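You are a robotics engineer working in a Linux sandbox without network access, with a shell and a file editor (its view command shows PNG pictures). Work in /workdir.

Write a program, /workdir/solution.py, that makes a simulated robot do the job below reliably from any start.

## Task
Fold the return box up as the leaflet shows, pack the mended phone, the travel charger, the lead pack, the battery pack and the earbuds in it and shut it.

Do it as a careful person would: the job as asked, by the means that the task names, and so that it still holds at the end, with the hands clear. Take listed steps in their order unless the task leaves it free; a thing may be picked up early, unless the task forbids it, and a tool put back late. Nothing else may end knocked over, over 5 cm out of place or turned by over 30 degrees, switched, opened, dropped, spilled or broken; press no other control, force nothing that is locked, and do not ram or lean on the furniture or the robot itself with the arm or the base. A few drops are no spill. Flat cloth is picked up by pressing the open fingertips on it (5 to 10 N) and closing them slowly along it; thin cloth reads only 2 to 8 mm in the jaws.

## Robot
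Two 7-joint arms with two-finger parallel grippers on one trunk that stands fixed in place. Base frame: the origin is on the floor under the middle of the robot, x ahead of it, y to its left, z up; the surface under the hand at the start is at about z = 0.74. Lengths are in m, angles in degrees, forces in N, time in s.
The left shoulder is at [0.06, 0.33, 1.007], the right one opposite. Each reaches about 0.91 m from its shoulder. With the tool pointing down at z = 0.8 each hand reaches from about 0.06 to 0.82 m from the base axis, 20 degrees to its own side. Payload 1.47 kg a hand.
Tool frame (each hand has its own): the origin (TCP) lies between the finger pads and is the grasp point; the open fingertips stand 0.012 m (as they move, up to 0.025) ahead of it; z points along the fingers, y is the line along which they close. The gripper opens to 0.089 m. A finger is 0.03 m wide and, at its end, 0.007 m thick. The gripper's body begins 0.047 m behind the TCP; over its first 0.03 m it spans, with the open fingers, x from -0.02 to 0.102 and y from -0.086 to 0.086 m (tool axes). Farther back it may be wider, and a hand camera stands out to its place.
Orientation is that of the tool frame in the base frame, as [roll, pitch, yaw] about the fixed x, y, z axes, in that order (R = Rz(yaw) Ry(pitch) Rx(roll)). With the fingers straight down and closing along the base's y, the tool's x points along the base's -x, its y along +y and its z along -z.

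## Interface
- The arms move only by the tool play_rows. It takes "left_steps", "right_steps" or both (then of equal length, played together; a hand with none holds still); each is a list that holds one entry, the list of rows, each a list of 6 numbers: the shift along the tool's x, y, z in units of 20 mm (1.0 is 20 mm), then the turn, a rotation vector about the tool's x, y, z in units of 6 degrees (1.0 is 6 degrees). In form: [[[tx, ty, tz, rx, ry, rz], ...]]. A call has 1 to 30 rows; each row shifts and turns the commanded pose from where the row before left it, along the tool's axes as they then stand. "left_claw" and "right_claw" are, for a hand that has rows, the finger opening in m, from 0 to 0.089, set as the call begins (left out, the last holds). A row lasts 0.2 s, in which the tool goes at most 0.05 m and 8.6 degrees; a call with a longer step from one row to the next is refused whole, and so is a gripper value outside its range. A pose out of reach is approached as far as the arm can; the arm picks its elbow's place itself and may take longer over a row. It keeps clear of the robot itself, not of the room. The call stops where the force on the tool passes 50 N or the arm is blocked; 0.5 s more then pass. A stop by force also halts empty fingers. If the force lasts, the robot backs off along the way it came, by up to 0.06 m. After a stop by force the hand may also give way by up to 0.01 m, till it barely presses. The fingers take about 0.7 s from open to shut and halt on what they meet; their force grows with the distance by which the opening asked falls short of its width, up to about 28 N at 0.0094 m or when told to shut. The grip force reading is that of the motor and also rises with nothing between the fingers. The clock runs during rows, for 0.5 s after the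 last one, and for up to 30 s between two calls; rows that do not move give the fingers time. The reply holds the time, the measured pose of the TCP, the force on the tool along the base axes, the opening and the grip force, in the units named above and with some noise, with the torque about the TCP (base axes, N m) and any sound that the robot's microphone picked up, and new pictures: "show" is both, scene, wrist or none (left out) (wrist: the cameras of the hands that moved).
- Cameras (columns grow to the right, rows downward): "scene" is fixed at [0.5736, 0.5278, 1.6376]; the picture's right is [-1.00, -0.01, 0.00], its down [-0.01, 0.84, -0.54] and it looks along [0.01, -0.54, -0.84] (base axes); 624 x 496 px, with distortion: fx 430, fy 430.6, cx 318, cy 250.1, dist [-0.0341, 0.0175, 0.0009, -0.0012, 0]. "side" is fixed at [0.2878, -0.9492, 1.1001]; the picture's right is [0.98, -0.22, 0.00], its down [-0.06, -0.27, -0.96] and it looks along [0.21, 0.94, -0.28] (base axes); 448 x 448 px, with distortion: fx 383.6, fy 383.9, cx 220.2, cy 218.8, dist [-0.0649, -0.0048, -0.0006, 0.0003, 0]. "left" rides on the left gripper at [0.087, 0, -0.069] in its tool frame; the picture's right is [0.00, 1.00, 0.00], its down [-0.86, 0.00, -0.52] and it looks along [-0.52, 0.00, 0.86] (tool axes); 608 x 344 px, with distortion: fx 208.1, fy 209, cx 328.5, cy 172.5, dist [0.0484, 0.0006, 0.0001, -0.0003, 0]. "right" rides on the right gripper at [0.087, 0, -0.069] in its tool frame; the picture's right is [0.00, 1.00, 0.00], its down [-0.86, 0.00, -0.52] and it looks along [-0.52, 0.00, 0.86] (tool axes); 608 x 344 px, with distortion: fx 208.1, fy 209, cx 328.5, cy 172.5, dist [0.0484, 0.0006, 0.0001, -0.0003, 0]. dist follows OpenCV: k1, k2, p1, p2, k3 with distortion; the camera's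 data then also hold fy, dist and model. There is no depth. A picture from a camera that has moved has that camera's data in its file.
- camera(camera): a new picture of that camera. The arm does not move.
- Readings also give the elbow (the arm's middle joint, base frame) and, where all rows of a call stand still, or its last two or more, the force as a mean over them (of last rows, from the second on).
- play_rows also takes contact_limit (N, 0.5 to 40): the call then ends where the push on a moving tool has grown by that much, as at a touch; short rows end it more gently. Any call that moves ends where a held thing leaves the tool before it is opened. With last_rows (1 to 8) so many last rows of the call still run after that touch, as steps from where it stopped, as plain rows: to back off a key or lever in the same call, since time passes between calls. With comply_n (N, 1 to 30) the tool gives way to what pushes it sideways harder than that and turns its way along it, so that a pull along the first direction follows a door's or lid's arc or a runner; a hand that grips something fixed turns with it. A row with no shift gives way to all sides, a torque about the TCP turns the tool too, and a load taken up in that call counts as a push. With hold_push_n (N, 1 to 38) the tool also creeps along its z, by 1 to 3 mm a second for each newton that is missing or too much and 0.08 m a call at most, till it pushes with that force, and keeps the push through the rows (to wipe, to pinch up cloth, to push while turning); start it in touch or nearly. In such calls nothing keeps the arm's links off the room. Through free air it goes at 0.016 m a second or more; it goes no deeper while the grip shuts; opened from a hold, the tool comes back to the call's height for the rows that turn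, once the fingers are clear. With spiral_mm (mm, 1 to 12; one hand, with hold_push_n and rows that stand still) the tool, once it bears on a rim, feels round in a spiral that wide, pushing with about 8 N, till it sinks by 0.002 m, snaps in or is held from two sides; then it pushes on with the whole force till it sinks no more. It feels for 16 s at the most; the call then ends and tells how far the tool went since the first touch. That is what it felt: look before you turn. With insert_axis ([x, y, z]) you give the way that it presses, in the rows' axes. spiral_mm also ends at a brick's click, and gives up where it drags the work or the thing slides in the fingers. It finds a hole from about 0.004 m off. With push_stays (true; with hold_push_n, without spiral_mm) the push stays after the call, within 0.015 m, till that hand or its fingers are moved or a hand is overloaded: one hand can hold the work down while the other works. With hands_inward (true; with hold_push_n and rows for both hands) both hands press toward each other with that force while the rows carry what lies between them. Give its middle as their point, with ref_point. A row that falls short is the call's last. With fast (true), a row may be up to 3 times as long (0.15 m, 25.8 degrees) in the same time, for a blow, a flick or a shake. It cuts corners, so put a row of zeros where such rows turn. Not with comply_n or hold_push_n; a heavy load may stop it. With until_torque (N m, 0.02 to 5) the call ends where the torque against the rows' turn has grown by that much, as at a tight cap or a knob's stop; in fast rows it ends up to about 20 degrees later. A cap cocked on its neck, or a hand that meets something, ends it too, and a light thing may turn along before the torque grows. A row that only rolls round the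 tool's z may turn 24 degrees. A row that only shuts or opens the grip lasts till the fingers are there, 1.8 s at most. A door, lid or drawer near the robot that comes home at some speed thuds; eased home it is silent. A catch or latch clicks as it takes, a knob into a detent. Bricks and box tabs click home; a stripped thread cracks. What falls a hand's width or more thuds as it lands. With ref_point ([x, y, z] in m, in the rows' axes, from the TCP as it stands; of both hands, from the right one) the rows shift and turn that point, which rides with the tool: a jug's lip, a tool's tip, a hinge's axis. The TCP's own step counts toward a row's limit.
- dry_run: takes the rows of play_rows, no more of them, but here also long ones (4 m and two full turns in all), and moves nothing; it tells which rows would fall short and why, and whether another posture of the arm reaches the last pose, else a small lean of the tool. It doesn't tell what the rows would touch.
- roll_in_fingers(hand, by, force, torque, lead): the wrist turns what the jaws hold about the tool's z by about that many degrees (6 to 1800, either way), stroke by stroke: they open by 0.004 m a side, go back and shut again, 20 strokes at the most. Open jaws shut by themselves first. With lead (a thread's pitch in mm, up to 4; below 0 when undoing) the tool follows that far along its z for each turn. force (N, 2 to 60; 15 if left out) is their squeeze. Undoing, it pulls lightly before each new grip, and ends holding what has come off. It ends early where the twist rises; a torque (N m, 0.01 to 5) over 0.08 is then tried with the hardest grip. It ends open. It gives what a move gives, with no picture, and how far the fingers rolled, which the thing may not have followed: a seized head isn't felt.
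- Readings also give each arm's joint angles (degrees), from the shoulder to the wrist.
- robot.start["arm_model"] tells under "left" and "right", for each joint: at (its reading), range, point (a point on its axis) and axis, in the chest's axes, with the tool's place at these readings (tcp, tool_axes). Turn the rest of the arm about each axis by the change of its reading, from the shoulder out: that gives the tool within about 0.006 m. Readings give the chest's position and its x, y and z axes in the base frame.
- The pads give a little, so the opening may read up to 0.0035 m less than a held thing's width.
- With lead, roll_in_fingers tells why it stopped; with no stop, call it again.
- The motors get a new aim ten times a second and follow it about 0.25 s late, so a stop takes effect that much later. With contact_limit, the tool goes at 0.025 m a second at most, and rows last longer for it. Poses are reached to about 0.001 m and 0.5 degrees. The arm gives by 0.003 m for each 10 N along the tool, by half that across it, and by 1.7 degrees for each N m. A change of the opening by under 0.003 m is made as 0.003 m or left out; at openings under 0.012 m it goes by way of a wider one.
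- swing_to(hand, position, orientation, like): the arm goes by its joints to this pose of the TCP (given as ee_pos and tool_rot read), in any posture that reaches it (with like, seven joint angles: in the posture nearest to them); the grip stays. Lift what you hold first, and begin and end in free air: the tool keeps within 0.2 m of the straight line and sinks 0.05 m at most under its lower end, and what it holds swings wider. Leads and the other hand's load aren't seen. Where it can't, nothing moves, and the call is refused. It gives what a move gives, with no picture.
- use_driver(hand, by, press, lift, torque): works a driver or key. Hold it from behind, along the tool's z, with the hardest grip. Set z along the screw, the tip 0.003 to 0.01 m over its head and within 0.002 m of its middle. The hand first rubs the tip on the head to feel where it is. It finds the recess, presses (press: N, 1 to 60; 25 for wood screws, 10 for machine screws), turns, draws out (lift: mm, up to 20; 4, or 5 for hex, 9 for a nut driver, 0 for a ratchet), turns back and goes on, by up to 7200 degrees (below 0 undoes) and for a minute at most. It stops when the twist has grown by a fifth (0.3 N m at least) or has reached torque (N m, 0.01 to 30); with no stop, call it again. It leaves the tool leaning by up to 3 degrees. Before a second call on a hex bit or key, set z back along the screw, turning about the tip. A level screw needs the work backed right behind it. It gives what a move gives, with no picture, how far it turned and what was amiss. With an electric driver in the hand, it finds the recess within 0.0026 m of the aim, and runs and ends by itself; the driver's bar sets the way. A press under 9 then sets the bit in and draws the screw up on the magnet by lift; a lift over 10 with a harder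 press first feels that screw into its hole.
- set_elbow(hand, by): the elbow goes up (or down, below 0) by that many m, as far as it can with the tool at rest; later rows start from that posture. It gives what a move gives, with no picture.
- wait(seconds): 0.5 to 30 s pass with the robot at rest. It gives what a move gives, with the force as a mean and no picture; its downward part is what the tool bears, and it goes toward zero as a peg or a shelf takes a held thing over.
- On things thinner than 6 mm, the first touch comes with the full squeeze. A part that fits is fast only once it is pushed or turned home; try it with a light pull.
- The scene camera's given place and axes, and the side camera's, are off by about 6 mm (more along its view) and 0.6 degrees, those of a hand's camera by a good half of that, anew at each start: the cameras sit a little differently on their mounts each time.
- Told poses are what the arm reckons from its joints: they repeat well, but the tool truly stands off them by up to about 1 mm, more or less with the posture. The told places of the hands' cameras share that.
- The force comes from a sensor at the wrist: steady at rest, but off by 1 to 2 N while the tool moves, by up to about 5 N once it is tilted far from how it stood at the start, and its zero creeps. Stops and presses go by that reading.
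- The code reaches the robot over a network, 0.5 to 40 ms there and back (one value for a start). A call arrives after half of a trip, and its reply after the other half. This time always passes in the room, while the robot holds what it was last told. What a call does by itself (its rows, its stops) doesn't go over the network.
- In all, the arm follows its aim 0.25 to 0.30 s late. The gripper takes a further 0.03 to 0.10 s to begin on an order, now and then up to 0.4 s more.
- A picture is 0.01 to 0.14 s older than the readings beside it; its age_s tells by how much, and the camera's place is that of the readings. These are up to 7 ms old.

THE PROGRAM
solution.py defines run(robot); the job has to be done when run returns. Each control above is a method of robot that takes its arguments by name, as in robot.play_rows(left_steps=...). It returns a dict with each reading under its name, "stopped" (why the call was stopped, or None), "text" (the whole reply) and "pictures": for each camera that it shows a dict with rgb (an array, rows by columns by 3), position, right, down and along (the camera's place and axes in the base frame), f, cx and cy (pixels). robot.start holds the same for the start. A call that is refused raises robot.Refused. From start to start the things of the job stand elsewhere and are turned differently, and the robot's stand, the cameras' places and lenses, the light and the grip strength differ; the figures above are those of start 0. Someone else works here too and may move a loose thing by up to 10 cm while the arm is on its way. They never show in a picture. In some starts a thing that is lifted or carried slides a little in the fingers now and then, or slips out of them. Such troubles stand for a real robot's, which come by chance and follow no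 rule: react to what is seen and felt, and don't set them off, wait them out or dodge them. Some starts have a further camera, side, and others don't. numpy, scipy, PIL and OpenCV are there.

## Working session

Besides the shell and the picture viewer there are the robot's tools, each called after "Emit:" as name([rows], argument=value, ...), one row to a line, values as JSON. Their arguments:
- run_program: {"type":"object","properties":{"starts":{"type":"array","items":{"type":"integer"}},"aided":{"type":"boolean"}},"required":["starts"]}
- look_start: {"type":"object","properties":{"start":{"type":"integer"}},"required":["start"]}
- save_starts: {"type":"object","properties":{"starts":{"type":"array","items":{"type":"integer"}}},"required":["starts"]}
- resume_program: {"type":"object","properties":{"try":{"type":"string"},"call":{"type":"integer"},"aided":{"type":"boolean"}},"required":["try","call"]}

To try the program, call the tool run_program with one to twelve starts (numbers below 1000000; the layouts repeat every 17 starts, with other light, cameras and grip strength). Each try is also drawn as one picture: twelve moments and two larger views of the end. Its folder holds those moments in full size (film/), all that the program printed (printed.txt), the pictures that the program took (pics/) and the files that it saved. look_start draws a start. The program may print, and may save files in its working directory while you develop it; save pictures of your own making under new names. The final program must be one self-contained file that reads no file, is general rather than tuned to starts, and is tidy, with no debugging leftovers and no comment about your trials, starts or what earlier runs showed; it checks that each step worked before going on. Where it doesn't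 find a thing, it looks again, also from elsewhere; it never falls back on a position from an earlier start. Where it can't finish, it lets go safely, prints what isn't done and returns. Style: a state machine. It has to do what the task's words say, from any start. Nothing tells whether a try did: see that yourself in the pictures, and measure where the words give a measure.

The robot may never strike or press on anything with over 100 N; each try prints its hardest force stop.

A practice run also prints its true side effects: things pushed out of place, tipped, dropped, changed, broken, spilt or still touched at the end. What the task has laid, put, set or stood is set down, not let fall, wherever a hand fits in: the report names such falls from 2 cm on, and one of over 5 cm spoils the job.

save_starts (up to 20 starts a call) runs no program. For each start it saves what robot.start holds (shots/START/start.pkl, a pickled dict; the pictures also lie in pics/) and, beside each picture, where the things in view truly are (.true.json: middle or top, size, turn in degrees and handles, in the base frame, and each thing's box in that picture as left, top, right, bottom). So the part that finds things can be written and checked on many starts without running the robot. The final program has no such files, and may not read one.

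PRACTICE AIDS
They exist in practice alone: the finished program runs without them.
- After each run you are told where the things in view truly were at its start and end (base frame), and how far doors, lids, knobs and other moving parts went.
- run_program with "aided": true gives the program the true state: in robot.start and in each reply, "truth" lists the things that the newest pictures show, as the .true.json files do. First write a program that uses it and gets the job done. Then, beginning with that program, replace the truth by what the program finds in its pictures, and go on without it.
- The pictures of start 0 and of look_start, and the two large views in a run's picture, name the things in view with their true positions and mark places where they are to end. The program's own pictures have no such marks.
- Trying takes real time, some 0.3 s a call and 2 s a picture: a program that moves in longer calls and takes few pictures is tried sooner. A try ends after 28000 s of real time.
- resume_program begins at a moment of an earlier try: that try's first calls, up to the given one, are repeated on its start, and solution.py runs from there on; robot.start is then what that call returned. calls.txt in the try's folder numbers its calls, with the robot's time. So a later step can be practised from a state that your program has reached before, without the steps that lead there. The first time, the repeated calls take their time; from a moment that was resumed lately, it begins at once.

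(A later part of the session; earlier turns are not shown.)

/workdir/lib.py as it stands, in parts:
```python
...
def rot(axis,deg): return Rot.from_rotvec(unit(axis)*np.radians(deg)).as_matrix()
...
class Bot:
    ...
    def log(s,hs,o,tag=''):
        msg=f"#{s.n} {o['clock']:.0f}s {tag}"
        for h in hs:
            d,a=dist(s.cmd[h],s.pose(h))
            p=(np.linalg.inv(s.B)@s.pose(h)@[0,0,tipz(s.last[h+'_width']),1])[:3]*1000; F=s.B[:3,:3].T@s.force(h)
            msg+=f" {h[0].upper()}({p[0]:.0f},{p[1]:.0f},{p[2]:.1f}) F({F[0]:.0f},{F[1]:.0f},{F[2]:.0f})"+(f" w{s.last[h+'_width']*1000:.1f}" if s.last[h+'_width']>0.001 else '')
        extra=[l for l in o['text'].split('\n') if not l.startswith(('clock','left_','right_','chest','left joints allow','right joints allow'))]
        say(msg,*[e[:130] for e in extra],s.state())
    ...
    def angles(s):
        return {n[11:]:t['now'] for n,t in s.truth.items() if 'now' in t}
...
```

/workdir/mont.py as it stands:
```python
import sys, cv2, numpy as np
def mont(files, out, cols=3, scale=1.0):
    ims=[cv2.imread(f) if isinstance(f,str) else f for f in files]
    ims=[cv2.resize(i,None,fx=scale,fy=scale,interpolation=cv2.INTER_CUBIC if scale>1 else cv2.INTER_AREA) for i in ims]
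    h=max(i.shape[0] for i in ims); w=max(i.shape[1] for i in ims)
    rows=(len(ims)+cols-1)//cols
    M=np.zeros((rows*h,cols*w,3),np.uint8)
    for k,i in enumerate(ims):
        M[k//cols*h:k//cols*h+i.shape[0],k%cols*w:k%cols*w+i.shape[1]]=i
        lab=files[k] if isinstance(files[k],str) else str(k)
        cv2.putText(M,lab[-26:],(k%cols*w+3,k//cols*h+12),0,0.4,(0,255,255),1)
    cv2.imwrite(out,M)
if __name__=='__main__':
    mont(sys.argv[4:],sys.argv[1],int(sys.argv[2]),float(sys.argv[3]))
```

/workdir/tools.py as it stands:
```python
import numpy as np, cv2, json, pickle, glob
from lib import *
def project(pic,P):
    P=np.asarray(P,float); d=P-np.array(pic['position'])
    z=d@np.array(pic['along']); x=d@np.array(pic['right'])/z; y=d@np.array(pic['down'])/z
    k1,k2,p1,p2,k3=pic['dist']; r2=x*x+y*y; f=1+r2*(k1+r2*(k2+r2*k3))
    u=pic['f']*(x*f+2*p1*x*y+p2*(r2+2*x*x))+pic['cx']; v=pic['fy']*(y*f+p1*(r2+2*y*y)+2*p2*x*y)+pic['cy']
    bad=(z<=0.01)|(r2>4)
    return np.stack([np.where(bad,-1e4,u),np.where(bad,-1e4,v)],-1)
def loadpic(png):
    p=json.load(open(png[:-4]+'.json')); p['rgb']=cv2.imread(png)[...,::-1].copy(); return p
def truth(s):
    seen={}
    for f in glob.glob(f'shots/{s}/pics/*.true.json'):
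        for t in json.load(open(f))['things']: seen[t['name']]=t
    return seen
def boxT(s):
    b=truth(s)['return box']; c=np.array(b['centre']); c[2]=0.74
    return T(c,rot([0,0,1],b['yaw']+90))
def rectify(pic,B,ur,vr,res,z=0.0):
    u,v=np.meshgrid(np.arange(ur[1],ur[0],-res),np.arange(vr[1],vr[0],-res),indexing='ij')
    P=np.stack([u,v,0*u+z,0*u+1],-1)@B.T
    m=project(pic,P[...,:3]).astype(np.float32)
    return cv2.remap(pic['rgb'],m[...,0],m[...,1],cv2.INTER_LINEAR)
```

View /workdir/v/a.png

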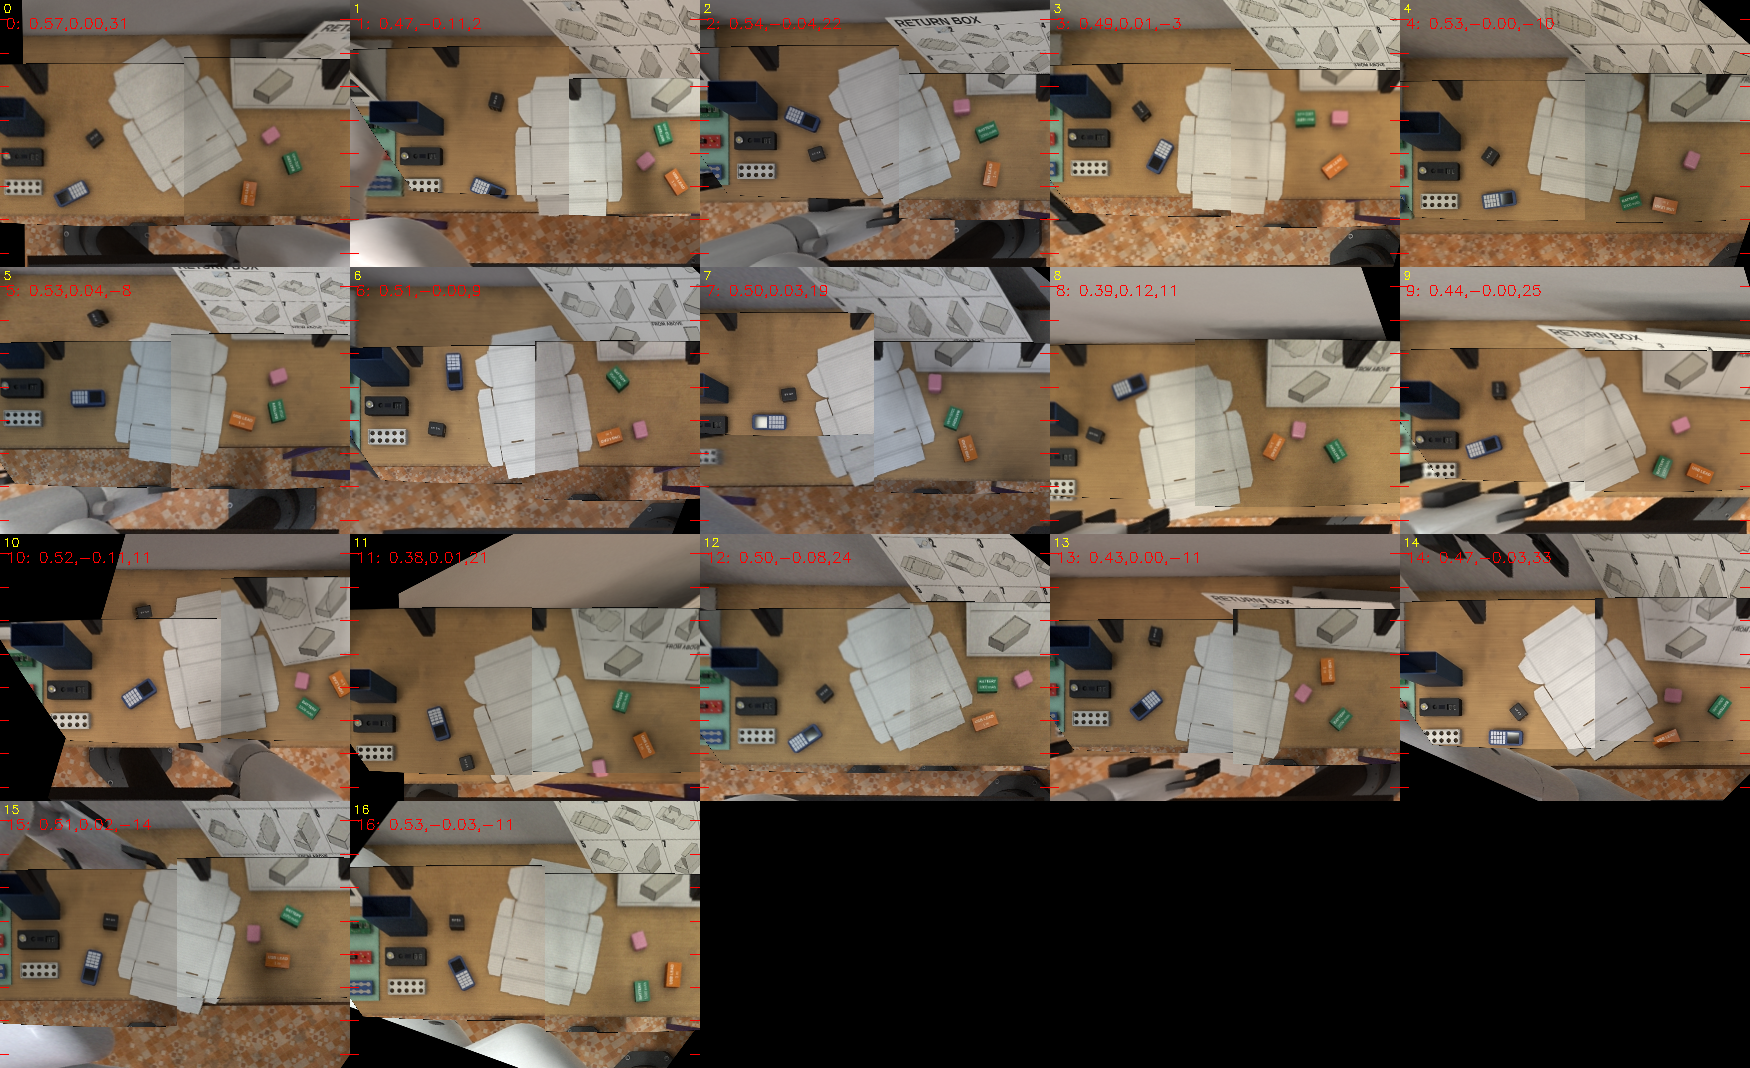

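```bash
cd /workdir && ls runs/019_start11/pics/*left.png runs/02[0-8]_start11/pics/*left.png runs/033_start11/pics/*[t].png runs/017_start13/pics/*t.png | tr '\n' ' '
```

```text
runs/017_start13/pics/000_left.png runs/017_start13/pics/000_right.png runs/019_start11/pics/000_left.png runs/019_start11/pics/076_left.png runs/019_start11/pics/077_left.png runs/019_start11/pics/079_left.png runs/020_start11/pics/080_left.png runs/020_start11/pics/084_left.png runs/020_start11/pics/090_left.png runs/020_start11/pics/093_left.png runs/021_start11/pics/086_left.png runs/021_start11/pics/093_left.png runs/021_start11/pics/098_left.png runs/022_start11/pics/087_left.png runs/022_start11/pics/095_left.png runs/022_start11/pics/099_left.png runs/023_start11/pics/100_left.png runs/024_start11/pics/148_left.png runs/024_start11/pics/179_left.png runs/024_start11/pics/184_left.png runs/025_start11/pics/186_left.png runs/025_start11/pics/189_left.png runs/025_start11/pics/192_left.png runs/026_start11/pics/187_left.png runs/026_start11/pics/191_left.png runs/026_start11/pics/200_left.png runs/027_start11/pics/209_left.png runs/028_start11/pics/149_left.png runs/028_start11/pics/165_left.png runs/028_start11/pics/171_left.png runs/028_start11/pics/179_left.png runs/033_start11/pics/149_left.png runs/033_start11/pics/168_left.png runs/033_start11/pics/176_left.png runs/033_start11/pics/176_right.png runs/033_start11/pics/177_left.png runs/033_start11/pics/177_right.png runs/033_start11/pics/210_left.png runs/033_start11/pics/220_right.png runs/033_start11/pics/240_left.png 
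```

```bash
cd /workdir && python3 mont.py v/m.png 2 1.4 runs/019_start11/pics/076_left.png runs/022_start11/pics/099_left.png runs/033_start11/pics/176_left.png runs/033_start11/pics/177_left.png runs/033_start11/pics/177_right.png runs/035_start11/pics/245_right.png
```

```text
(no output)
```

View /workdir/v/m.png

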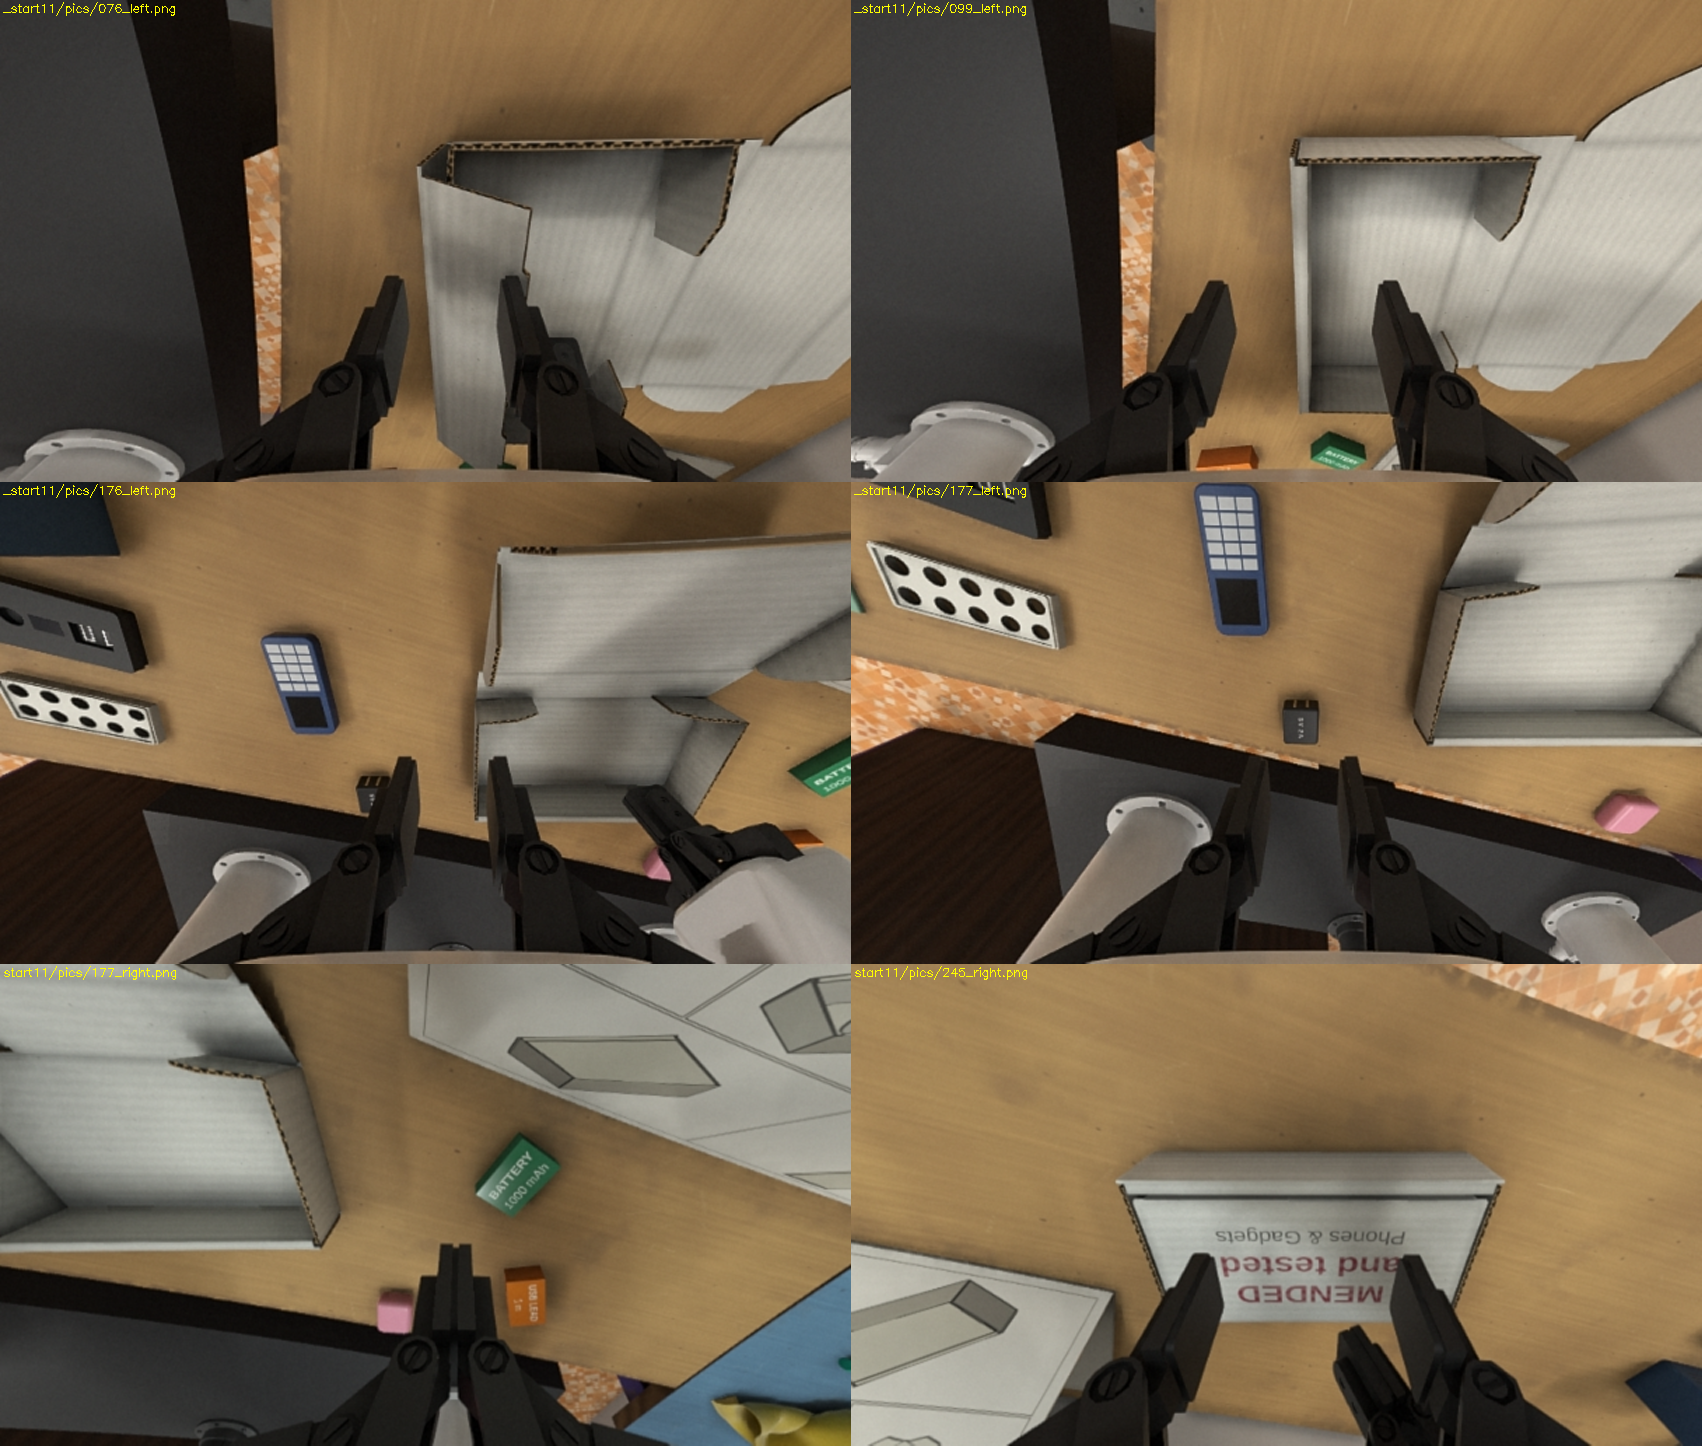

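```bash
mkdir -p /workdir/src && cd /workdir && df -h . | tail -1 && python3 -c "
from tools import *
t=truth(0)
for n in ('mended phone','travel charger','lead pack','battery pack','earbuds'):
    print(n,{tuple(np.round(truth(s)[n]['size'],4)) for s in range(17)},{round(truth(s)[n]['centre'][2],4) for s in range(17)})
print(t['mended phone']); print(t['return box'])
print([ (s,truth(s)['return box leaflet']) for s in (10,11,14)])
print(json.load(open('shots/0/pics/000_left.json')))
"
cat > src/a_geometry.py <<'EOF'
"""Folds a flat mailer blank into a box, packs five things in it and shuts the lid.

Lengths are in mm, angles in degrees, forces in N. The world frame is the robot's base frame
lifted onto the bench. In the box frame u runs from the front wall to the lid, v to the left
and z up, from the middle of the box's floor.
"""
import enum
import itertools
from collections import Counter, namedtuple

import cv2
import numpy as np
from scipy.optimize import least_squares, minimize
from scipy.spatial.transform import Rotation

BENCH_HEIGHT = 740.0
HANDS = ('left', 'right')
SIGN = {'left': 1, 'right': -1}
OTHER = {'left': 'right', 'right': 'left'}


class Trouble(Exception):
    """A step did not go as intended."""


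# ---------------------------------------------------------------- frames

def cos(degrees):
    return np.cos(np.radians(degrees))


def sin(degrees):
    return np.sin(np.radians(degrees))


def unit(vectors):
    vectors = np.asarray(vectors, float)
    return vectors / np.maximum(np.linalg.norm(vectors, axis=-1, keepdims=True), 1e-9)


def rotation(vector):
    return Rotation.from_rotvec(np.radians(vector)).as_matrix()


def frame(position=(0, 0, 0), axes=np.eye(3)):
    result = np.eye(4)
    result[:3, :3], result[:3, 3] = axes, position
    return result


def planar(x, y, yaw):
    return frame((x, y, 0), rotation((0, 0, yaw)))


def yaw_of(pose):
    return np.degrees(np.arctan2(pose[1, 0], pose[0, 0]))


def place_of(pose):
    return np.array([pose[0, 3], pose[1, 3], yaw_of(pose)])


def shifted(pose, by):
    return frame(by) @ pose


def hinged(point, axis, angle):
    """The motion that turns about a line."""
    axes = rotation(np.multiply(axis, angle))
    return frame(point - axes @ point, axes)


def carry(pose, points):
    return np.asarray(points, float) @ pose[:3, :3].T + pose[:3, 3]


def corners(*spans):
    return np.array(list(itertools.product(*spans)), float)


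inverse = np.linalg.inv
length = np.linalg.norm


# ---------------------------------------------------------------- the hand

FINGER_HALF_WIDTH = 14.7
FINGER_THICKNESS = 7.0
COMFORTABLE_REACH = 612.0


def tip_depth(opening):
    """How far the fingertips stand ahead of the TCP; they swing on 55 mm links."""
    return np.sqrt(55.0 ** 2 - (opening / 2 - 9.0) ** 2) - 29.9


def attitude(heading, lean_u=0.0, lean_v=0.0):
    """Fingers down, camera toward `heading`, wrist leaning toward +u and +v."""
    return rotation((-lean_v, lean_u, 0)) @ rotation((0, 0, heading)) @ np.diag([1.0, -1.0, -1.0])


def angles_of(pose, hand):
    """The inverse of `attitude`, with the heading in the range that this wrist can turn through."""
    up = -pose[:3, 2]
    lean_u, lean_v = unit(up[:2]) * np.degrees(np.arctan2(length(up[:2]), up[2]))
    heading = yaw_of(rotation((-lean_v, lean_u, 0)).T @ pose[:3, :3])
    lowest = -180 - 40 * SIGN[hand]
    return np.array([(heading - lowest) % 360 + lowest, lean_u, lean_v])


def fingertip(point, axes, opening=0.0, edge=(0.0, 0.0)):
    """The tool pose that puts the fingertips' middle, or the given edge of them, at a point."""
    return frame(np.subtract(point, axes @ (*edge, tip_depth(opening))), axes)


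def finger_blocks(opening):
    """Corner points, in the tool frame, of each finger's pad and of its knuckle."""
    tip, inner = tip_depth(opening), opening / 2
    blocks = []
    for sign in (-1, 1):
        blocks.append(corners((-15, 15), (sign * inner, sign * (inner + 11)), (tip, tip - 36)))
        blocks.append(np.r_[corners((-16, 16), (sign * inner, sign * (inner + 13)), (tip - 33,)),
                            corners((-19, 19), (sign * inner / 4, sign * (inner + 35)), (tip - 54, -47))])
    return blocks


def hand_outline(opening):
    """Points, in the tool frame, on the outermost parts of the hand."""
    wide = max(55.0, opening / 2 + 42)
    return np.concatenate(finger_blocks(opening)[::2] + [
        corners((-22, 35), (-wide, 0, wide), (-47,)), corners((-52,), (-36, 0, 36), (-82,)),
        corners((80, 110), (-20, 20), (-62,))])


def stretch(poses, hand):
    """The distance from the shoulder to the wrist joint that tool poses ask for."""
    along = poses[..., :3, 2]
    arm = poses[..., :3, 3] - 247 * along - (60, 330 * SIGN[hand], 1007 - BENCH_HEIGHT)
    across = unit(arm - along * np.sum(arm * along, -1, keepdims=True))
    return length(arm - 76 * across, axis=-1)


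# ---------------------------------------------------------------- the box and the things

CARD = 2.7
Panel = namedtuple('Panel', 'parent hinge outward outline')
UP = np.array([0.0, 0.0, 1.0])


def panel(parent, outward, outline):
    """A panel of the flat blank; its outline begins on the crease that joins it to its parent."""
    outline = np.array(outline, float)
    return Panel(parent, np.r_[outline[0], CARD / 2], np.r_[outward, 0.0], outline)


def strip(parent, near, far):
    """A panel that lies across the blank, from (u, half width) at its crease to its far edge."""
    return panel(parent, (np.sign(near[0]), 0),
                 [(near[0], -near[1]), near, far, (far[0], -far[1])])


def blank_panels():
    panels = {
        'floor': strip(None, (-61.5, 111.5), (61.5, 111.5)),
        'front wall': strip('floor', (-61.5, 113), (-108.5, 113)),
        'wall top': strip('front wall', (-108.5, 112), (-115.4, 112)),
        'inner wall': strip('wall top', (-115.4, 109), (-159.5, 107)),
        'back wall': strip('floor', (61.5, 111), (108.7, 111)),
        'lid': strip('back wall', (108.7, 107.5), (221.4, 107.5)),
        'flap': strip('lid', (221.4, 101), (260.5, 90)),
    }
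    for hand, sign in SIGN.items():
        def mirrored(*points):
            return np.array(points) * (1, sign)
        side = f'{hand} side'
        panels[side] = panel('floor', (0, sign), mirrored(
            (-58, 111.5), (58, 111.5), (58, 158.7), (-58, 158.7)))
        panels[f'{hand} front ear'] = panel(side, (-1, 0), mirrored(
            (-58, 114), (-58, 157.2), (-97, 157.2), (-116.3, 147), (-116.3, 114)))
        panels[f'{hand} back ear'] = panel(side, (1, 0), mirrored(
            (58, 114), (58, 157.2), (94, 157.2), (113.5, 146), (113.5, 114)))
        panels[f'{hand} wing'] = panel('lid', (0, sign), mirrored(
            (115.5, 107.5), (215, 107.5), (200, 145.5), (158, 145.5), (140, 136), (124, 124), (117, 116)))
    return panels


PANELS = blank_panels()


def panel_frames(folds):
    """Where each panel's flat coordinates lie in the box frame, given the creases' angles."""
    frames = {None: np.eye(4)}
    for name, part in PANELS.items():
        frames[name] = frames[part.parent]
        if folds.get(name):
            frames[name] = frames[name] @ hinged(part.hinge, np.cross(part.outward, UP), folds[name])
    return frames


def within(outline, points):
    """Which points lie in a convex outline."""
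    edges = np.roll(outline, -1, 0) - outline
    offsets = points[:, None, :2] - outline
    turns = edges[:, 0] * offsets[..., 1] - edges[:, 1] * offsets[..., 0]
    return np.all(turns >= 0, 1) | np.all(turns <= 0, 1)


# size: across the jaws, along the pads, high. berth: u, v and the direction that the jaws close in.
Kind = namedtuple('Kind', 'size berth')
THINGS = {
    'mended phone': Kind((44, 98, 16), (24, 0, 0)),
    'travel charger': Kind((42, 36, 23), (-23, 31, 90)),
    'earbuds': Kind((48, 38, 22), (-23.5, -29, 90)),
    'lead pack': Kind((68, 38, 20), (3, -78, 0)),
    'battery pack': Kind((58, 40, 17), (2, 77.5, 0)),
}
EOF
cat > src/b_arms.py <<'EOF'


# ---------------------------------------------------------------- the arms

class Slipped(Trouble):
    """What a hand held has left its fingers."""


class Arms:
    """Moves both hands through tool poses and keeps the newest readings."""

    ROW_SHIFT, ROW_TURN, ROWS_PER_CALL = 45.0, 8.2, 30

    def __init__(self, robot):
        self.robot = robot
        self.reading = dict(robot.start)
        self.aim = {hand: self.pose(hand) for hand in HANDS}
        self.clicks = 0

    def pose(self, hand):
        position = np.multiply(self.reading[f'{hand}_ee_pos'], 1000) - BENCH_HEIGHT * UP
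        return frame(position, Rotation.from_euler('xyz', self.reading[f'{hand}_tool_rot'], degrees=True).as_matrix())

    def force(self, hand):
        return np.array(self.reading[f'{hand}_force'], float)

    def opening(self, hand):
        return 1000 * self.reading[f'{hand}_width']

    def note(self, reply):
        self.reading.update(reply)
        self.clicks += sum(line.count('click') for line in reply['text'].splitlines() if line.startswith('heard'))
        return reply

    def wait(self, seconds):
        self.note(self.robot.wait(seconds=seconds))

    def paths(self, ways, step):
        """Cuts the hands' ways into equally many rows that keep within the robot's limits."""
        legs = max(map(len, ways.values()))
        paths = {hand: [self.aim[hand]] for hand in ways}
        for leg in range(legs):
            ends = {}
            for hand, way in ways.items():
                ends[hand] = [np.r_[pose[:3, 3], angles_of(pose, hand)]
                              for pose in (paths[hand][-1], way[min(leg, len(way) - 1)])]
            rows = max(max(length(b[:3] - a[:3]) / step, length(b[3:] - a[3:]) / self.ROW_TURN)
                       for a, b in ends.values())
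            rows = max(1, int(np.ceil(rows - 1e-6)))
            while True:
                pieces = {hand: [frame(x[:3], attitude(*x[3:])) for x in np.linspace(a, b, rows + 1)]
                          for hand, (a, b) in ends.items()}
                if all(6 * length(self.row(a, b)[3:]) < 8.55
                       for piece in pieces.values() for a, b in zip(piece, piece[1:])):
                    break
                rows += 1
            for hand, piece in pieces.items():
                paths[hand] += piece[1:]
        return paths

    @staticmethod
    def row(start, end):
        step = inverse(start) @ end
        turn = np.degrees(Rotation.from_matrix(step[:3, :3]).as_rotvec())
        return [float(x) for x in np.r_[step[:3, 3] / 20, turn / 6]]

    def move(self, ways, jaws=None, pause=0, step=ROW_SHIFT, free=False, holding=False, show=None, **options):
        """Plays ways (hand: list of poses), then `pause` still rows. Tells whether a touch ended it.

        `free` says that the ways end in free air, where aim and true pose can be brought into step.
        """
        jaws = jaws or {}
        paths = self.paths({**{hand: [self.aim[hand]] for hand in jaws}, **ways}, step)
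        for path in paths.values():
            path += [path[-1]] * pause
        options.update({f'{hand}_claw': float(np.clip(width, 0, 89)) / 1000 for hand, width in jaws.items()})
        done, total = 0, len(next(iter(paths.values()))) - 1
        while done < total:
            last = min(total, done + self.ROWS_PER_CALL)
            for hand, path in paths.items():
                options[f'{hand}_steps'] = [[self.row(*path[i:i + 2]) for i in range(done, last)]]
            if show and last == total:
                options['show'] = show
            reply = self.note(self.robot.play_rows(**options))
            short = 'out of reach' in reply['text']
            for hand, path in paths.items():
                self.aim[hand] = path[last]
            if reply['stopped'] or short or 'hold_push_n' in options or (free and last == total):
                self.aim.update({hand: self.pose(hand) for hand in paths})
            if 'held thing' in str(reply['stopped']):
                if holding:
                    raise Slipped('the load left the fingers')
                rest = {hand: path[last:] for hand, path in paths.items()}
                return self.move(rest, free=free, show=show)
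            if reply['stopped'] and 'contact_limit' in options:
                return True
            if reply['stopped'] or short:
                raise Trouble(f'the arm was held up: {reply["stopped"] or "out of reach"}')
            done = last
        return False

    def go(self, hand, *poses, jaws=None, **options):
        way = list(poses) or [self.aim[hand]]
        return self.move({hand: way}, None if jaws is None else {hand: jaws}, **options)

    def above(self, hand, height):
        """The hand's aim, lifted until its fingertips are at least at that height."""
        tip = carry(self.aim[hand], (0, 0, tip_depth(0)))
        return shifted(self.aim[hand], max(0.0, height - tip[2]) * UP)

    def press(self, hand, force, drift=(0, 0, 0)):
        """Presses down and keeps the push on. The hand draws back as the arm's give would creep outward."""
        pose = self.aim[hand]
        back = unit(np.r_[(60, 330 * SIGN[hand]) - pose[:2, 3], 0]) * force * 0.175 + drift
        self.go(hand, *[shifted(pose, back * share) for share in (0, 0, 0, 0.33, 0.67, 1)], pause=2,
                hold_push_n=force, push_stays=True, insert_axis=[float(x) for x in -pose[2, :3]])
EOF
```

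```text
/dev/vda        252G  1.7G   80G   3% /
mended phone {(np.float64(0.044), np.float64(0.098), np.float64(0.016))} {0.748}
travel charger {(np.float64(0.042), np.float64(0.036), np.float64(0.023))} {0.751}
lead pack {(np.float64(0.068), np.float64(0.038), np.float64(0.02))} {0.75}
battery pack {(np.float64(0.058), np.float64(0.04), np.float64(0.017))} {0.748}
earbuds {(np.float64(0.048), np.float64(0.038), np.float64(0.022))} {0.751}
{'name': 'mended phone', 'centre': [0.384, 0.333, 0.748], 'size': [0.044, 0.098, 0.016], 'yaw': 27.0, 'tilt': 0, 'foot_top_z': [0.74, 0.756], 'box': [382, 45, 449, 100]}
{'name': 'return box', 'centre': [0.567, 0.0, 0.741], 'size': [0.223, 0.123, 0.003], 'yaw': -59.0, 'tilt': 0, 'foot_top_z': [0.74, 0.743], 'box': [181, 116, 300, 208]}
[(10, {'name': 'return box leaflet', 'centre': [0.699, -0.488, 0.873], 'size': [0.42, 0.193, 0.265], 'yaw': -80.0, 'tilt': 0, 'foot_top_z': [0.74, 1.005], 'box': [-11, 180, 181, 366]}), (11, {'name': 'return box leaflet', 'centre': [0.615, -0.365, 0.873], 'size': [0.42, 0.193, 0.265], 'yaw': -92.0, 'tilt': 0, 'foot_top_z': [0.74, 1.005], 'box': [-10, 160, 231, 355]}), (14, {'name': 'return box leaflet', 'centre': [0.661, -0.4, 0.873], 'size': [0.42, 0.193, 0.265], 'yaw': -94.0, 'tilt': 0, 'foot_top_z': [0.74, 1.005], 'box': [-11, 163, 208, 366]})]
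{'position': [0.3363, 0.1883, 1.1377], 'right': [0.0006, 1.0, 0.0018], 'down': [0.8562, -0.0014, 0.5167], 'along': [0.5167, 0.0013, -0.8562], 'f': 208.1, 'cx': 328.5, 'cy': 172.5, 'fy': 209.0, 'dist': [0.0484, 0.0006, 0.0001, -0.0003, 0], 'model': 'radial', 'age_s': 0.031}
```

```bash
cd /workdir && cat > stats.py <<'EOF'
from tools import *
def col(pic,P):
    m=project(pic,P); ok=(m[:,0]>2)&(m[:,0]<605)&(m[:,1]>2)&(m[:,1]<195)
    if ok.mean()<0.5: return None
    m=m[ok].round().astype(int); return np.median(pic['rgb'][m[:,1],m[:,0]].astype(float),0)
g=np.stack(np.meshgrid(np.linspace(-1,1,9),np.linspace(-1,1,9)),-1).reshape(-1,2)
ch=lambda c:np.array([np.log(c[0]/c[1]),np.log(c[2]/c[1]),np.log(c[1])])
res={}
for s in range(17):
    t=truth(s); B=boxT(s)
    for c in ('left','right'):
        pic=loadpic(f'shots/{s}/pics/000_{c}.png')
        if c=='left' and s%4==0: print(pic['f'],pic['cx'],pic['cy'],pic['dist'])
        card=col(pic,(np.c_[g*[.05,.1]+[.08,0],0*g[:,0],1+0*g[:,0]]@B.T)[:,:3])
        a=np.linspace(0,6.28,60); wood=col(pic,(np.c_[.1+.13*np.cos(a),.2*np.sign(np.sin(a)),0*a,1+0*a]@B.T)[:,:3])
        if card is None or wood is None: continue
        res.setdefault('wood abs',[]).append(ch(wood)); res.setdefault('card abs',[]).append(ch(card)); res.setdefault('card',[]).append(ch(card)-ch(wood))
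        for n in ('mended phone','travel charger','lead pack','battery pack','earbuds'):
            o=t[n]; R=rot([0,0,1],o['yaw']); sz=np.array(o['size'])
            q=g if n!='mended phone' else np.c_[np.sign(g[:,0]+.01)*1.15,g[:,1]]
            P=np.c_[q*sz[:2]*0.38,0*g[:,0]+sz[2]/2]@R.T+o['centre']
            k=col(pic,P)
            if k is not None: res.setdefault(n,[]).append(ch(k)-ch(wood))
        k=col(pic,np.c_[0.25+g[:,0]*.02,g[:,1]*.3,0.74+0*g[:,0]])
        if k is not None and B[0,3]>0.49: res.setdefault('floor',[]).append(ch(k)-ch(wood))
for n,v in res.items():
    v=np.array(v); print(n,len(v),'mean',v.mean(0).round(2),'min',v.min(0).round(2),'max',v.max(0).round(2))
EOF
python3 stats.py
```

```text
208.1 328.5 172.5 [0.0484, 0.0006, 0.0001, -0.0003, 0]
208.1 328.5 172.5 [0.0484, 0.0006, 0.0001, -0.0003, 0]
208.1 328.5 172.5 [0.0484, 0.0006, 0.0001, -0.0003, 0]
208.1 328.5 172.5 [0.0484, 0.0006, 0.0001, -0.0003, 0]
208.1 328.5 172.5 [0.0484, 0.0006, 0.0001, -0.0003, 0]
wood abs 23 mean [ 0.26 -0.42  4.65] min [ 0.19 -0.5   4.39] max [ 0.29 -0.3   4.86]
card abs 23 mean [ 0.01 -0.04  5.17] min [-0.05 -0.12  4.96] max [0.06 0.06 5.38]
card 23 mean [-0.25  0.38  0.52] min [-0.3   0.33  0.38] max [-0.22  0.41  0.76]
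mended phone 15 mean [-0.32  0.57 -0.36] min [-0.48  0.09 -0.85] max [-0.02  0.76 -0.01]
travel charger 15 mean [-0.23  0.41 -0.9 ] min [-0.27  0.37 -1.1 ] max [-0.18  0.44 -0.63]
battery pack 17 mean [-0.86  0.1   0.08] min [-1.01  0.02 -0.17] max [-0.65  0.22  0.4 ]
earbuds 21 mean [0.15 0.52 0.1 ] min [-0.01  0.14 -0.33] max [0.2  0.56 0.21]
lead pack 19 mean [ 0.3  -0.43 -0.09] min [ 0.2  -0.72 -0.33] max [ 0.36 -0.1   0.07]
```

```bash
cd /workdir && cat > src/c_vision.py <<'EOF'


# ---------------------------------------------------------------- pictures

WOOD_TINT = (0.26, -0.42)


def tint_of(rgb):
    """Colour without brightness: log(red / green) and log(blue / green)."""
    logs = np.log(rgb)
    return logs[..., ::2] - logs[..., 1:2]


def wood_colour(rgb):
    pixels = rgb[::4, ::4].reshape(-1, 3)
    pixels = pixels[(pixels[:, 1] > 45) & (pixels[:, 0] < 250)]
    tints, centre = tint_of(pixels), np.array(WOOD_TINT)
    for window in (0.2, 0.12, 0.08, 0.08):
        near = length(tints - centre, axis=1) < window
        if near.sum() < 50:
            return np.exp([WOOD_TINT[0], 0, WOOD_TINT[1]]) * np.median(rgb[..., 1]) * 0.7
        centre = np.median(tints[near], 0)
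    return np.exp([centre[0], 0, centre[1]]) * np.median(pixels[near, 1])


def sample(image, pixels):
    pixels = pixels.astype(np.float32)
    return cv2.remap(image, pixels[..., 0], pixels[..., 1], cv2.INTER_LINEAR)


def fill(mask, points, value=1):
    hull = cv2.convexHull(np.round(np.clip(points, -3000, 3000) * 16).astype(np.int32))
    cv2.fillConvexPoly(mask, hull, value, cv2.LINE_8, 4)
    return mask


def disc(radius):
    return cv2.getStructuringElement(cv2.MORPH_ELLIPSE, (2 * radius + 1,) * 2)


class View:
    """A hand camera's picture, in colours relative to the bench's wood.

    `mount` is the correction of the camera's told place (shift, turn), shared by all its pictures.
    """

    def __init__(self, picture, tool, opening, mount):
        rgb = np.asarray(picture['rgb'], np.float32)[..., :3] + 1
        self.colour = (rgb / wood_colour(rgb)).astype(np.float32)
        self.white = cv2.GaussianBlur(self.colour[..., 2] - self.colour[..., 0], (0, 0), 0.6)
        axes = np.transpose([picture['right'], picture['down'], picture['along']])
        self.told = frame(np.multiply(picture['position'], 1000) - BENCH_HEIGHT * UP,
                          Rotation.from_matrix(axes).as_matrix())
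        self.focal = np.array([picture['f'], picture.get('fy', picture['f'])])
        self.centre = np.array([picture['cx'], picture['cy']])
        self.distortion = picture.get('dist', (0, 0, 0, 0, 0))
        self.tool, self.mount = tool, mount
        self.fingers = np.zeros(rgb.shape[:2], np.uint8)
        for block in finger_blocks(opening):
            fill(self.fingers, self.project(carry(tool, block)))
        self.clear = 1 - cv2.dilate(self.fingers, disc(7))
        self.clear[:3] = self.clear[-12:] = self.clear[:, :3] = self.clear[:, -3:] = 0

    @property
    def camera(self):
        return self.told @ frame(self.mount[:3], rotation(self.mount[3:]))

    def project(self, points):
        local = carry(inverse(self.camera), points)
        x, y = np.moveaxis(np.clip(local[..., :2] / np.maximum(local[..., 2:], 1), -3, 3), -1, 0)
        k1, k2, p1, p2, k3 = self.distortion
        r2 = x * x + y * y
        radial = 1 + r2 * (k1 + r2 * (k2 + r2 * k3))
        return self.centre + self.focal * np.stack([
            x * radial + 2 * p1 * x * y + p2 * (r2 + 2 * x * x),
            y * radial + 2 * p2 * x * y + p1 * (r2 + 2 * y * y)], -1)

    def on_level(self, pixel, height):
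        """The point at that height which shows at a pixel."""
        ray = cv2.undistortPoints(np.reshape((pixel - self.centre) / self.focal, (1, 1, 2)),
                                  np.eye(3), np.array(self.distortion, float))
        ray, eye = self.camera[:3, :3] @ np.r_[ray.ravel(), 1], self.camera[:3, 3]
        return eye + ray * (height - eye[2]) / min(ray[2], -1e-3)

    def sees(self, points):
        return sample(self.clear, self.project(points)[None])[0] > 0

    def from_above(self, image):
        """The image laid out on the bench's grid, and where it tells anything."""
        pixels = self.project(GRID)
        return sample(image, pixels), sample(self.clear, pixels) > 0

    def tint(self):
        return tint_of(cv2.GaussianBlur(self.colour, (0, 0), 0.7))


CELL = 4.0
GRID_ORIGIN = np.array([100.0, -680.0, 0.0])
GRID = GRID_ORIGIN + CELL * np.moveaxis(np.mgrid[:230, :340, :1][..., 0], 0, -1)


def cells_of(points):
    """(column, row) on the bench's grid."""
    return ((points - GRID_ORIGIN) / CELL)[..., 1::-1]


# ---------------------------------------------------------------- seeing the box

def find_blank(views):
    """The flat blank's rough pose, by laying its shape over the bench's white patches."""
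    total, count = 0, 0
    for view in views:
        white, seen = view.from_above(np.clip(view.white / view.colour[..., 0] * 4 - 2, -1, 1))
        total, count = total + white * seen, count + seen
    white = (total / np.maximum(count, 1)).astype(np.float32)
    half, best = 80, (0, None)
    padded = np.pad(white, half)
    for yaw in range(-60, 61, 3):
        shape = np.zeros((2 * half + 1,) * 2, np.uint8)
        for part in PANELS.values():
            fill(shape, (part.outline @ rotation((0, 0, yaw))[:2, :2].T)[:, ::-1] / CELL + half)
        shape = cv2.morphologyEx(shape, cv2.MORPH_CLOSE, disc(1))
        ring = cv2.dilate(shape, disc(5)) - shape
        template = (shape / shape.sum() - ring / ring.sum()).astype(np.float32) / 2
        _, score, _, (column, row) = cv2.minMaxLoc(cv2.matchTemplate(padded, template, cv2.TM_CCORR))
        if score > best[0]:
            best = score, planar(*GRID[row, column, :2], yaw)
    return best[1] if best[0] > 0.4 else None


def outline_samples(name):
    """Points along a panel's outline, their outward normals, and which of them lie on creases."""
    part = PANELS[name]
    points, normals = [], []
    for start, end in zip(part.outline, np.roll(part.outline, -1, 0)):
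        span = length(end - start)
        normal = unit((end - start) @ [[0, 1], [-1, 0]])
        normal *= np.sign(normal @ (start - part.outline.mean(0)))
        for along in np.linspace(4, span - 4, int(span / 6)):
            points.append(np.r_[start + (end - start) * along / span, CARD / 2])
            normals.append(np.r_[normal, 0])
    points, normals = np.array(points), np.array(normals)
    joined = [other for key, other in PANELS.items() if key == part.parent or other.parent == name]
    return points, normals, np.any([within(other.outline, points + normals / 2) for other in joined], 0)


SAMPLES = {name: outline_samples(name) for name in PANELS}
PANEL_NAMES = list(PANELS)


def first_hit(frames, eye, targets):
    """The index of the first panel on the ray from the eye through each target, or -1."""
    nearest, which = np.full(len(targets), np.inf), np.full(len(targets), -1)
    for index, (name, part) in enumerate(PANELS.items()):
        back = inverse(frames[name])
        start = carry(back, eye)
        rays = carry(back, targets) - start
        share = (CARD / 2 - start[2]) / np.where(abs(rays[:, 2]) < 1e-6, 1e-6, rays[:, 2])
        hit = (share > 0) & (share < nearest) & within(part.outline, start + rays * share[:, None])
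        nearest[hit], which[hit] = share[hit], index
    return which


def visible_outline(view, box, folds, names):
    """Where the named panels should show white against something else.

    Returns each point's panel, its flat coordinates, its pixel and the outward normal in the picture.
    """
    frames, eye = panel_frames(folds), carry(inverse(box), view.camera[:3, 3])
    parts = []
    for name in names:
        points, normals, creased = SAMPLES[name]
        rays = unit(carry(inverse(frames[name]), eye) - points)
        across = unit(np.cross(np.cross(UP, normals), rays))
        across *= np.sign(np.sum(across * normals, 1, keepdims=True))
        flat = points + CARD / 2 * np.where(creased[:, None], across, np.sign(rays[:, 2:]) * UP)
        cut_shows = ~creased & (np.sum(rays * normals, 1) > 0.6)
        turn = frames[name][:3, :3].T
        parts.append((np.full(len(flat), PANEL_NAMES.index(name)), flat, carry(frames[name], flat),
                      across @ turn, np.cross(UP, normals) @ turn, cut_shows, abs(rays[:, 2]) > 0.2))
    index, flat, point, across, along, cut_shows, steep = map(np.concatenate, zip(*parts))
    inside, outside = np.split(first_hit(frames, eye, np.r_[point - 2.5 * across, point + 5 * across]), 2)
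    pixel, ahead, beside = view.project(carry(box, [point, point + along, point + across]))
    normal = unit((ahead - pixel) @ [[0, 1], [-1, 0]])
    normal *= np.sign(np.sum(normal * (beside - pixel), 1, keepdims=True))
    keep = steep & (inside == index) & ((outside < 0) | (cut_shows & (point[:, 2] > 10)))
    keep &= sample(view.clear, pixel[None])[0] > 0
    return index[keep], flat[keep], pixel[keep], normal[keep]


def snap(view, pixel, normal, reach):
    """How far along each normal the white ends, and whether it clearly does."""
    if not len(pixel):
        return np.zeros(0), np.zeros(0, bool)
    steps = np.arange(-reach - 1.5, reach + 1.6, 0.5)
    line = pixel[:, None] + steps[:, None] * normal[:, None]
    tangent = (normal @ [[0, 1], [-1, 0]])[:, None]
    profile = sum(sample(view.white, line + side * tangent) for side in (-1.2, 0, 1.2)) / 3
    drop = profile[:, :-4] - profile[:, 4:]
    rows, peak = np.arange(len(drop)), 1 + np.argmax(drop[:, 1:-1], 1)
    before, top, after = (drop[rows, peak + k] for k in (-1, 0, 1))
    fine = np.clip((after - before) / np.maximum(4 * top - 2 * before - 2 * after, 1e-6), -0.5, 0.5)
    return steps[peak + 2] + fine / 2, (top > 0.13) & (top >= before) & (top >= after)


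def fit_box(views, box, folds, names, loose=(), mounts=(), reaches=(9, 4, 2)):
    """Fits the box's pose, the `loose` folds and the given camera mounts to the named panels' outlines."""
    folds = dict(folds)
    for reach in reaches:
        marks = []
        for view in views:
            index, flat, pixel, normal = visible_outline(view, box, folds, names)
            offset, found = snap(view, pixel, normal, reach)
            marks.append((index[found], flat[found], (pixel + offset[:, None] * normal)[found], normal[found]))
        start = np.concatenate([place_of(box), [folds[name] for name in loose], *mounts])

        def adopt(values):
            folds.update(zip(loose, values[3:]))
            for mount, new in zip(mounts, values[3 + len(loose):].reshape(-1, 6)):
                mount[:] = new
            return planar(*values[:3])

        def misfit(change):
            pose, frames = adopt(start + change), panel_frames(folds)
            frames = pose @ np.array([frames[name] for name in PANEL_NAMES])
            errors = [change / 30] + [mount / (8, 8, 8, 0.8, 0.8, 0.8) for mount in mounts]
            for view, (index, flat, target, normal) in zip(views, marks):
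                points = np.einsum('nij,nj->ni', frames[index, :3, :3], flat) + frames[index, :3, 3]
                errors.append(np.sum((view.project(points) - target) * normal, 1))
            return np.concatenate(errors)

        box = adopt(start + least_squares(misfit, 0 * start, loss='cauchy', f_scale=reach / 4,
                                          x_scale='jac', max_nfev=12, ftol=1e-4).x)
    return box, folds


def agreement(views, box, folds, names):
    """How many of the named panels' outline points show where they should, and how many should."""
    found = np.concatenate([snap(view, *visible_outline(view, box, folds, names)[2:], 1.5)[1] for view in views])
    return int(found.sum()), len(found)
EOF
cat > build.sh <<'EOF'
#!/bin/bash
# usage: build.sh [extra files]; writes solution.py
cd /workdir; cat src/[a-z]_*.py "$@" > solution.py; cat src/[a-z]_*.py > core.py; python3 -m py_compile solution.py
EOF
chmod +x build.sh; ./build.sh; cat > t1.py <<'EOF'
from core import *
import pickle,time, tools
np.set_printoptions(precision=2,suppress=True)
class R: pass
for s in range(17):
    r=R(); r.start=pickle.load(open(f'shots/{s}/start.pkl','rb')); a=Arms(r)
    t0=time.time()
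    m={h:np.zeros(6) for h in HANDS}
    views=[View(r.start['pictures'][h],a.pose(h),a.opening(h),m[h]) for h in HANDS]
    B=find_blank(views); t1=time.time()
    T=tools.boxT(s); T[:3,3]*=1000; T[2,3]=0
    B2,_=fit_box(views,B,{},PANEL_NAMES,mounts=list(m.values())); t2=time.time()
    print(s,place_of(inverse(T)@B),place_of(inverse(T)@B2),agreement(views,B2,{},PANEL_NAMES),m['left'],f'{t1-t0:.2f} {t2-t1:.2f}')
EOF
python3 t1.py
```

```text
0 [-6.    3.61 -1.  ] [-7.24 -1.42  0.33] (400, 408) [-0.06 -0.22  4.16 -0.01 -0.41 -0.11] 0.09 0.09
1 [ 1.93 -2.07  1.  ] [-4.36  1.71 -0.28] (319, 324) [ 0.5  -0.63  1.4   0.38 -0.03 -0.1 ] 0.07 0.09
2 [-3.71  1.5  -1.  ] [-9.8   0.21 -0.32] (399, 414) [ 1.53 -1.21  3.82  0.28 -0.52  0.15] 0.07 0.09
3 [-2.  -0.1 -0. ] [-4.21 -0.05 -0.35] (401, 423) [-0.82 -0.53 -0.97  0.45  0.04  0.15] 0.07 0.09
4 [0.98 0.17 1.  ] [-0.72  2.25 -0.43] (380, 404) [ 1.66  2.36 -1.44  0.55 -0.08  0.06] 0.07 0.09
5 [ 2.83  1.41 -1.  ] [-2.28 -0.89  0.09] (391, 410) [ 1.21  0.6   0.58  0.33 -0.03  0.02] 0.07 0.10
6 [-1.98  0.31  0.  ] [-6.6   0.65  0.26] (398, 412) [ 0.52 -0.72  3.15  0.23 -0.47  0.07] 0.07 0.09
7 [ 1.57 -1.6  -1.  ] [-2.28  0.2   0.1 ] (324, 334) [ 0.49 -0.23  1.99 -0.09 -0.15  0.32] 0.07 0.09
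8 [-1.94 -4.72  1.  ] [-7.49 -2.71 -0.09] (356, 360) [ 1.22 -0.6   6.14  0.53 -0.11 -0.06] 0.07 0.09
9 [ 1.69  3.63 -1.  ] [-3.2   2.17  0.44] (347, 359) [ 0.38  0.65  2.84  0.42 -0.39 -0.04] 0.07 0.09
10 [-4.12 -0.22  1.  ] [-6.7  -0.13 -0.47] (357, 381) [-0.58 -3.31  5.38  0.09 -0.52  0.5 ] 0.07 0.09
11 [ 1.51 -1.65 -0.  ] [-6.34 -2.94 -0.75] (365, 377) [ 1.76  1.66 -3.28  0.44 -0.5   0.13] 0.07 0.09
12 [-0.41 -0.91 -0.  ] [-7.1  -0.86  0.1 ] (404, 414) [-0.24 -1.29 -2.32  0.18 -0.44 -0.03] 0.07 0.09
13 [0.6  2.15 2.  ] [-4.31  1.14  0.21] (348, 358) [ 0.49  1.99 -8.2   0.32 -0.27 -0.08] 0.07 0.09
14 [ 0.34 -4.99  0.  ] [-4.1  -1.54  0.18] (362, 378) [ 0.54  0.08 -0.48  0.51 -0.13  0.21] 0.07 0.09
15 [-0.49 -2.18 -1.  ] [-7.01 -2.42 -0.18] (336, 345) [ 0.76 -0.21  2.88  0.69 -0.13 -0.03] 0.07 0.09
16 [-0.19  0.98 -1.  ] [-5.88 -2.5  -0.37] (386, 405) [ 0.21  0.16  0.2   0.62 -0.18  0.24] 0.07 0.09
```

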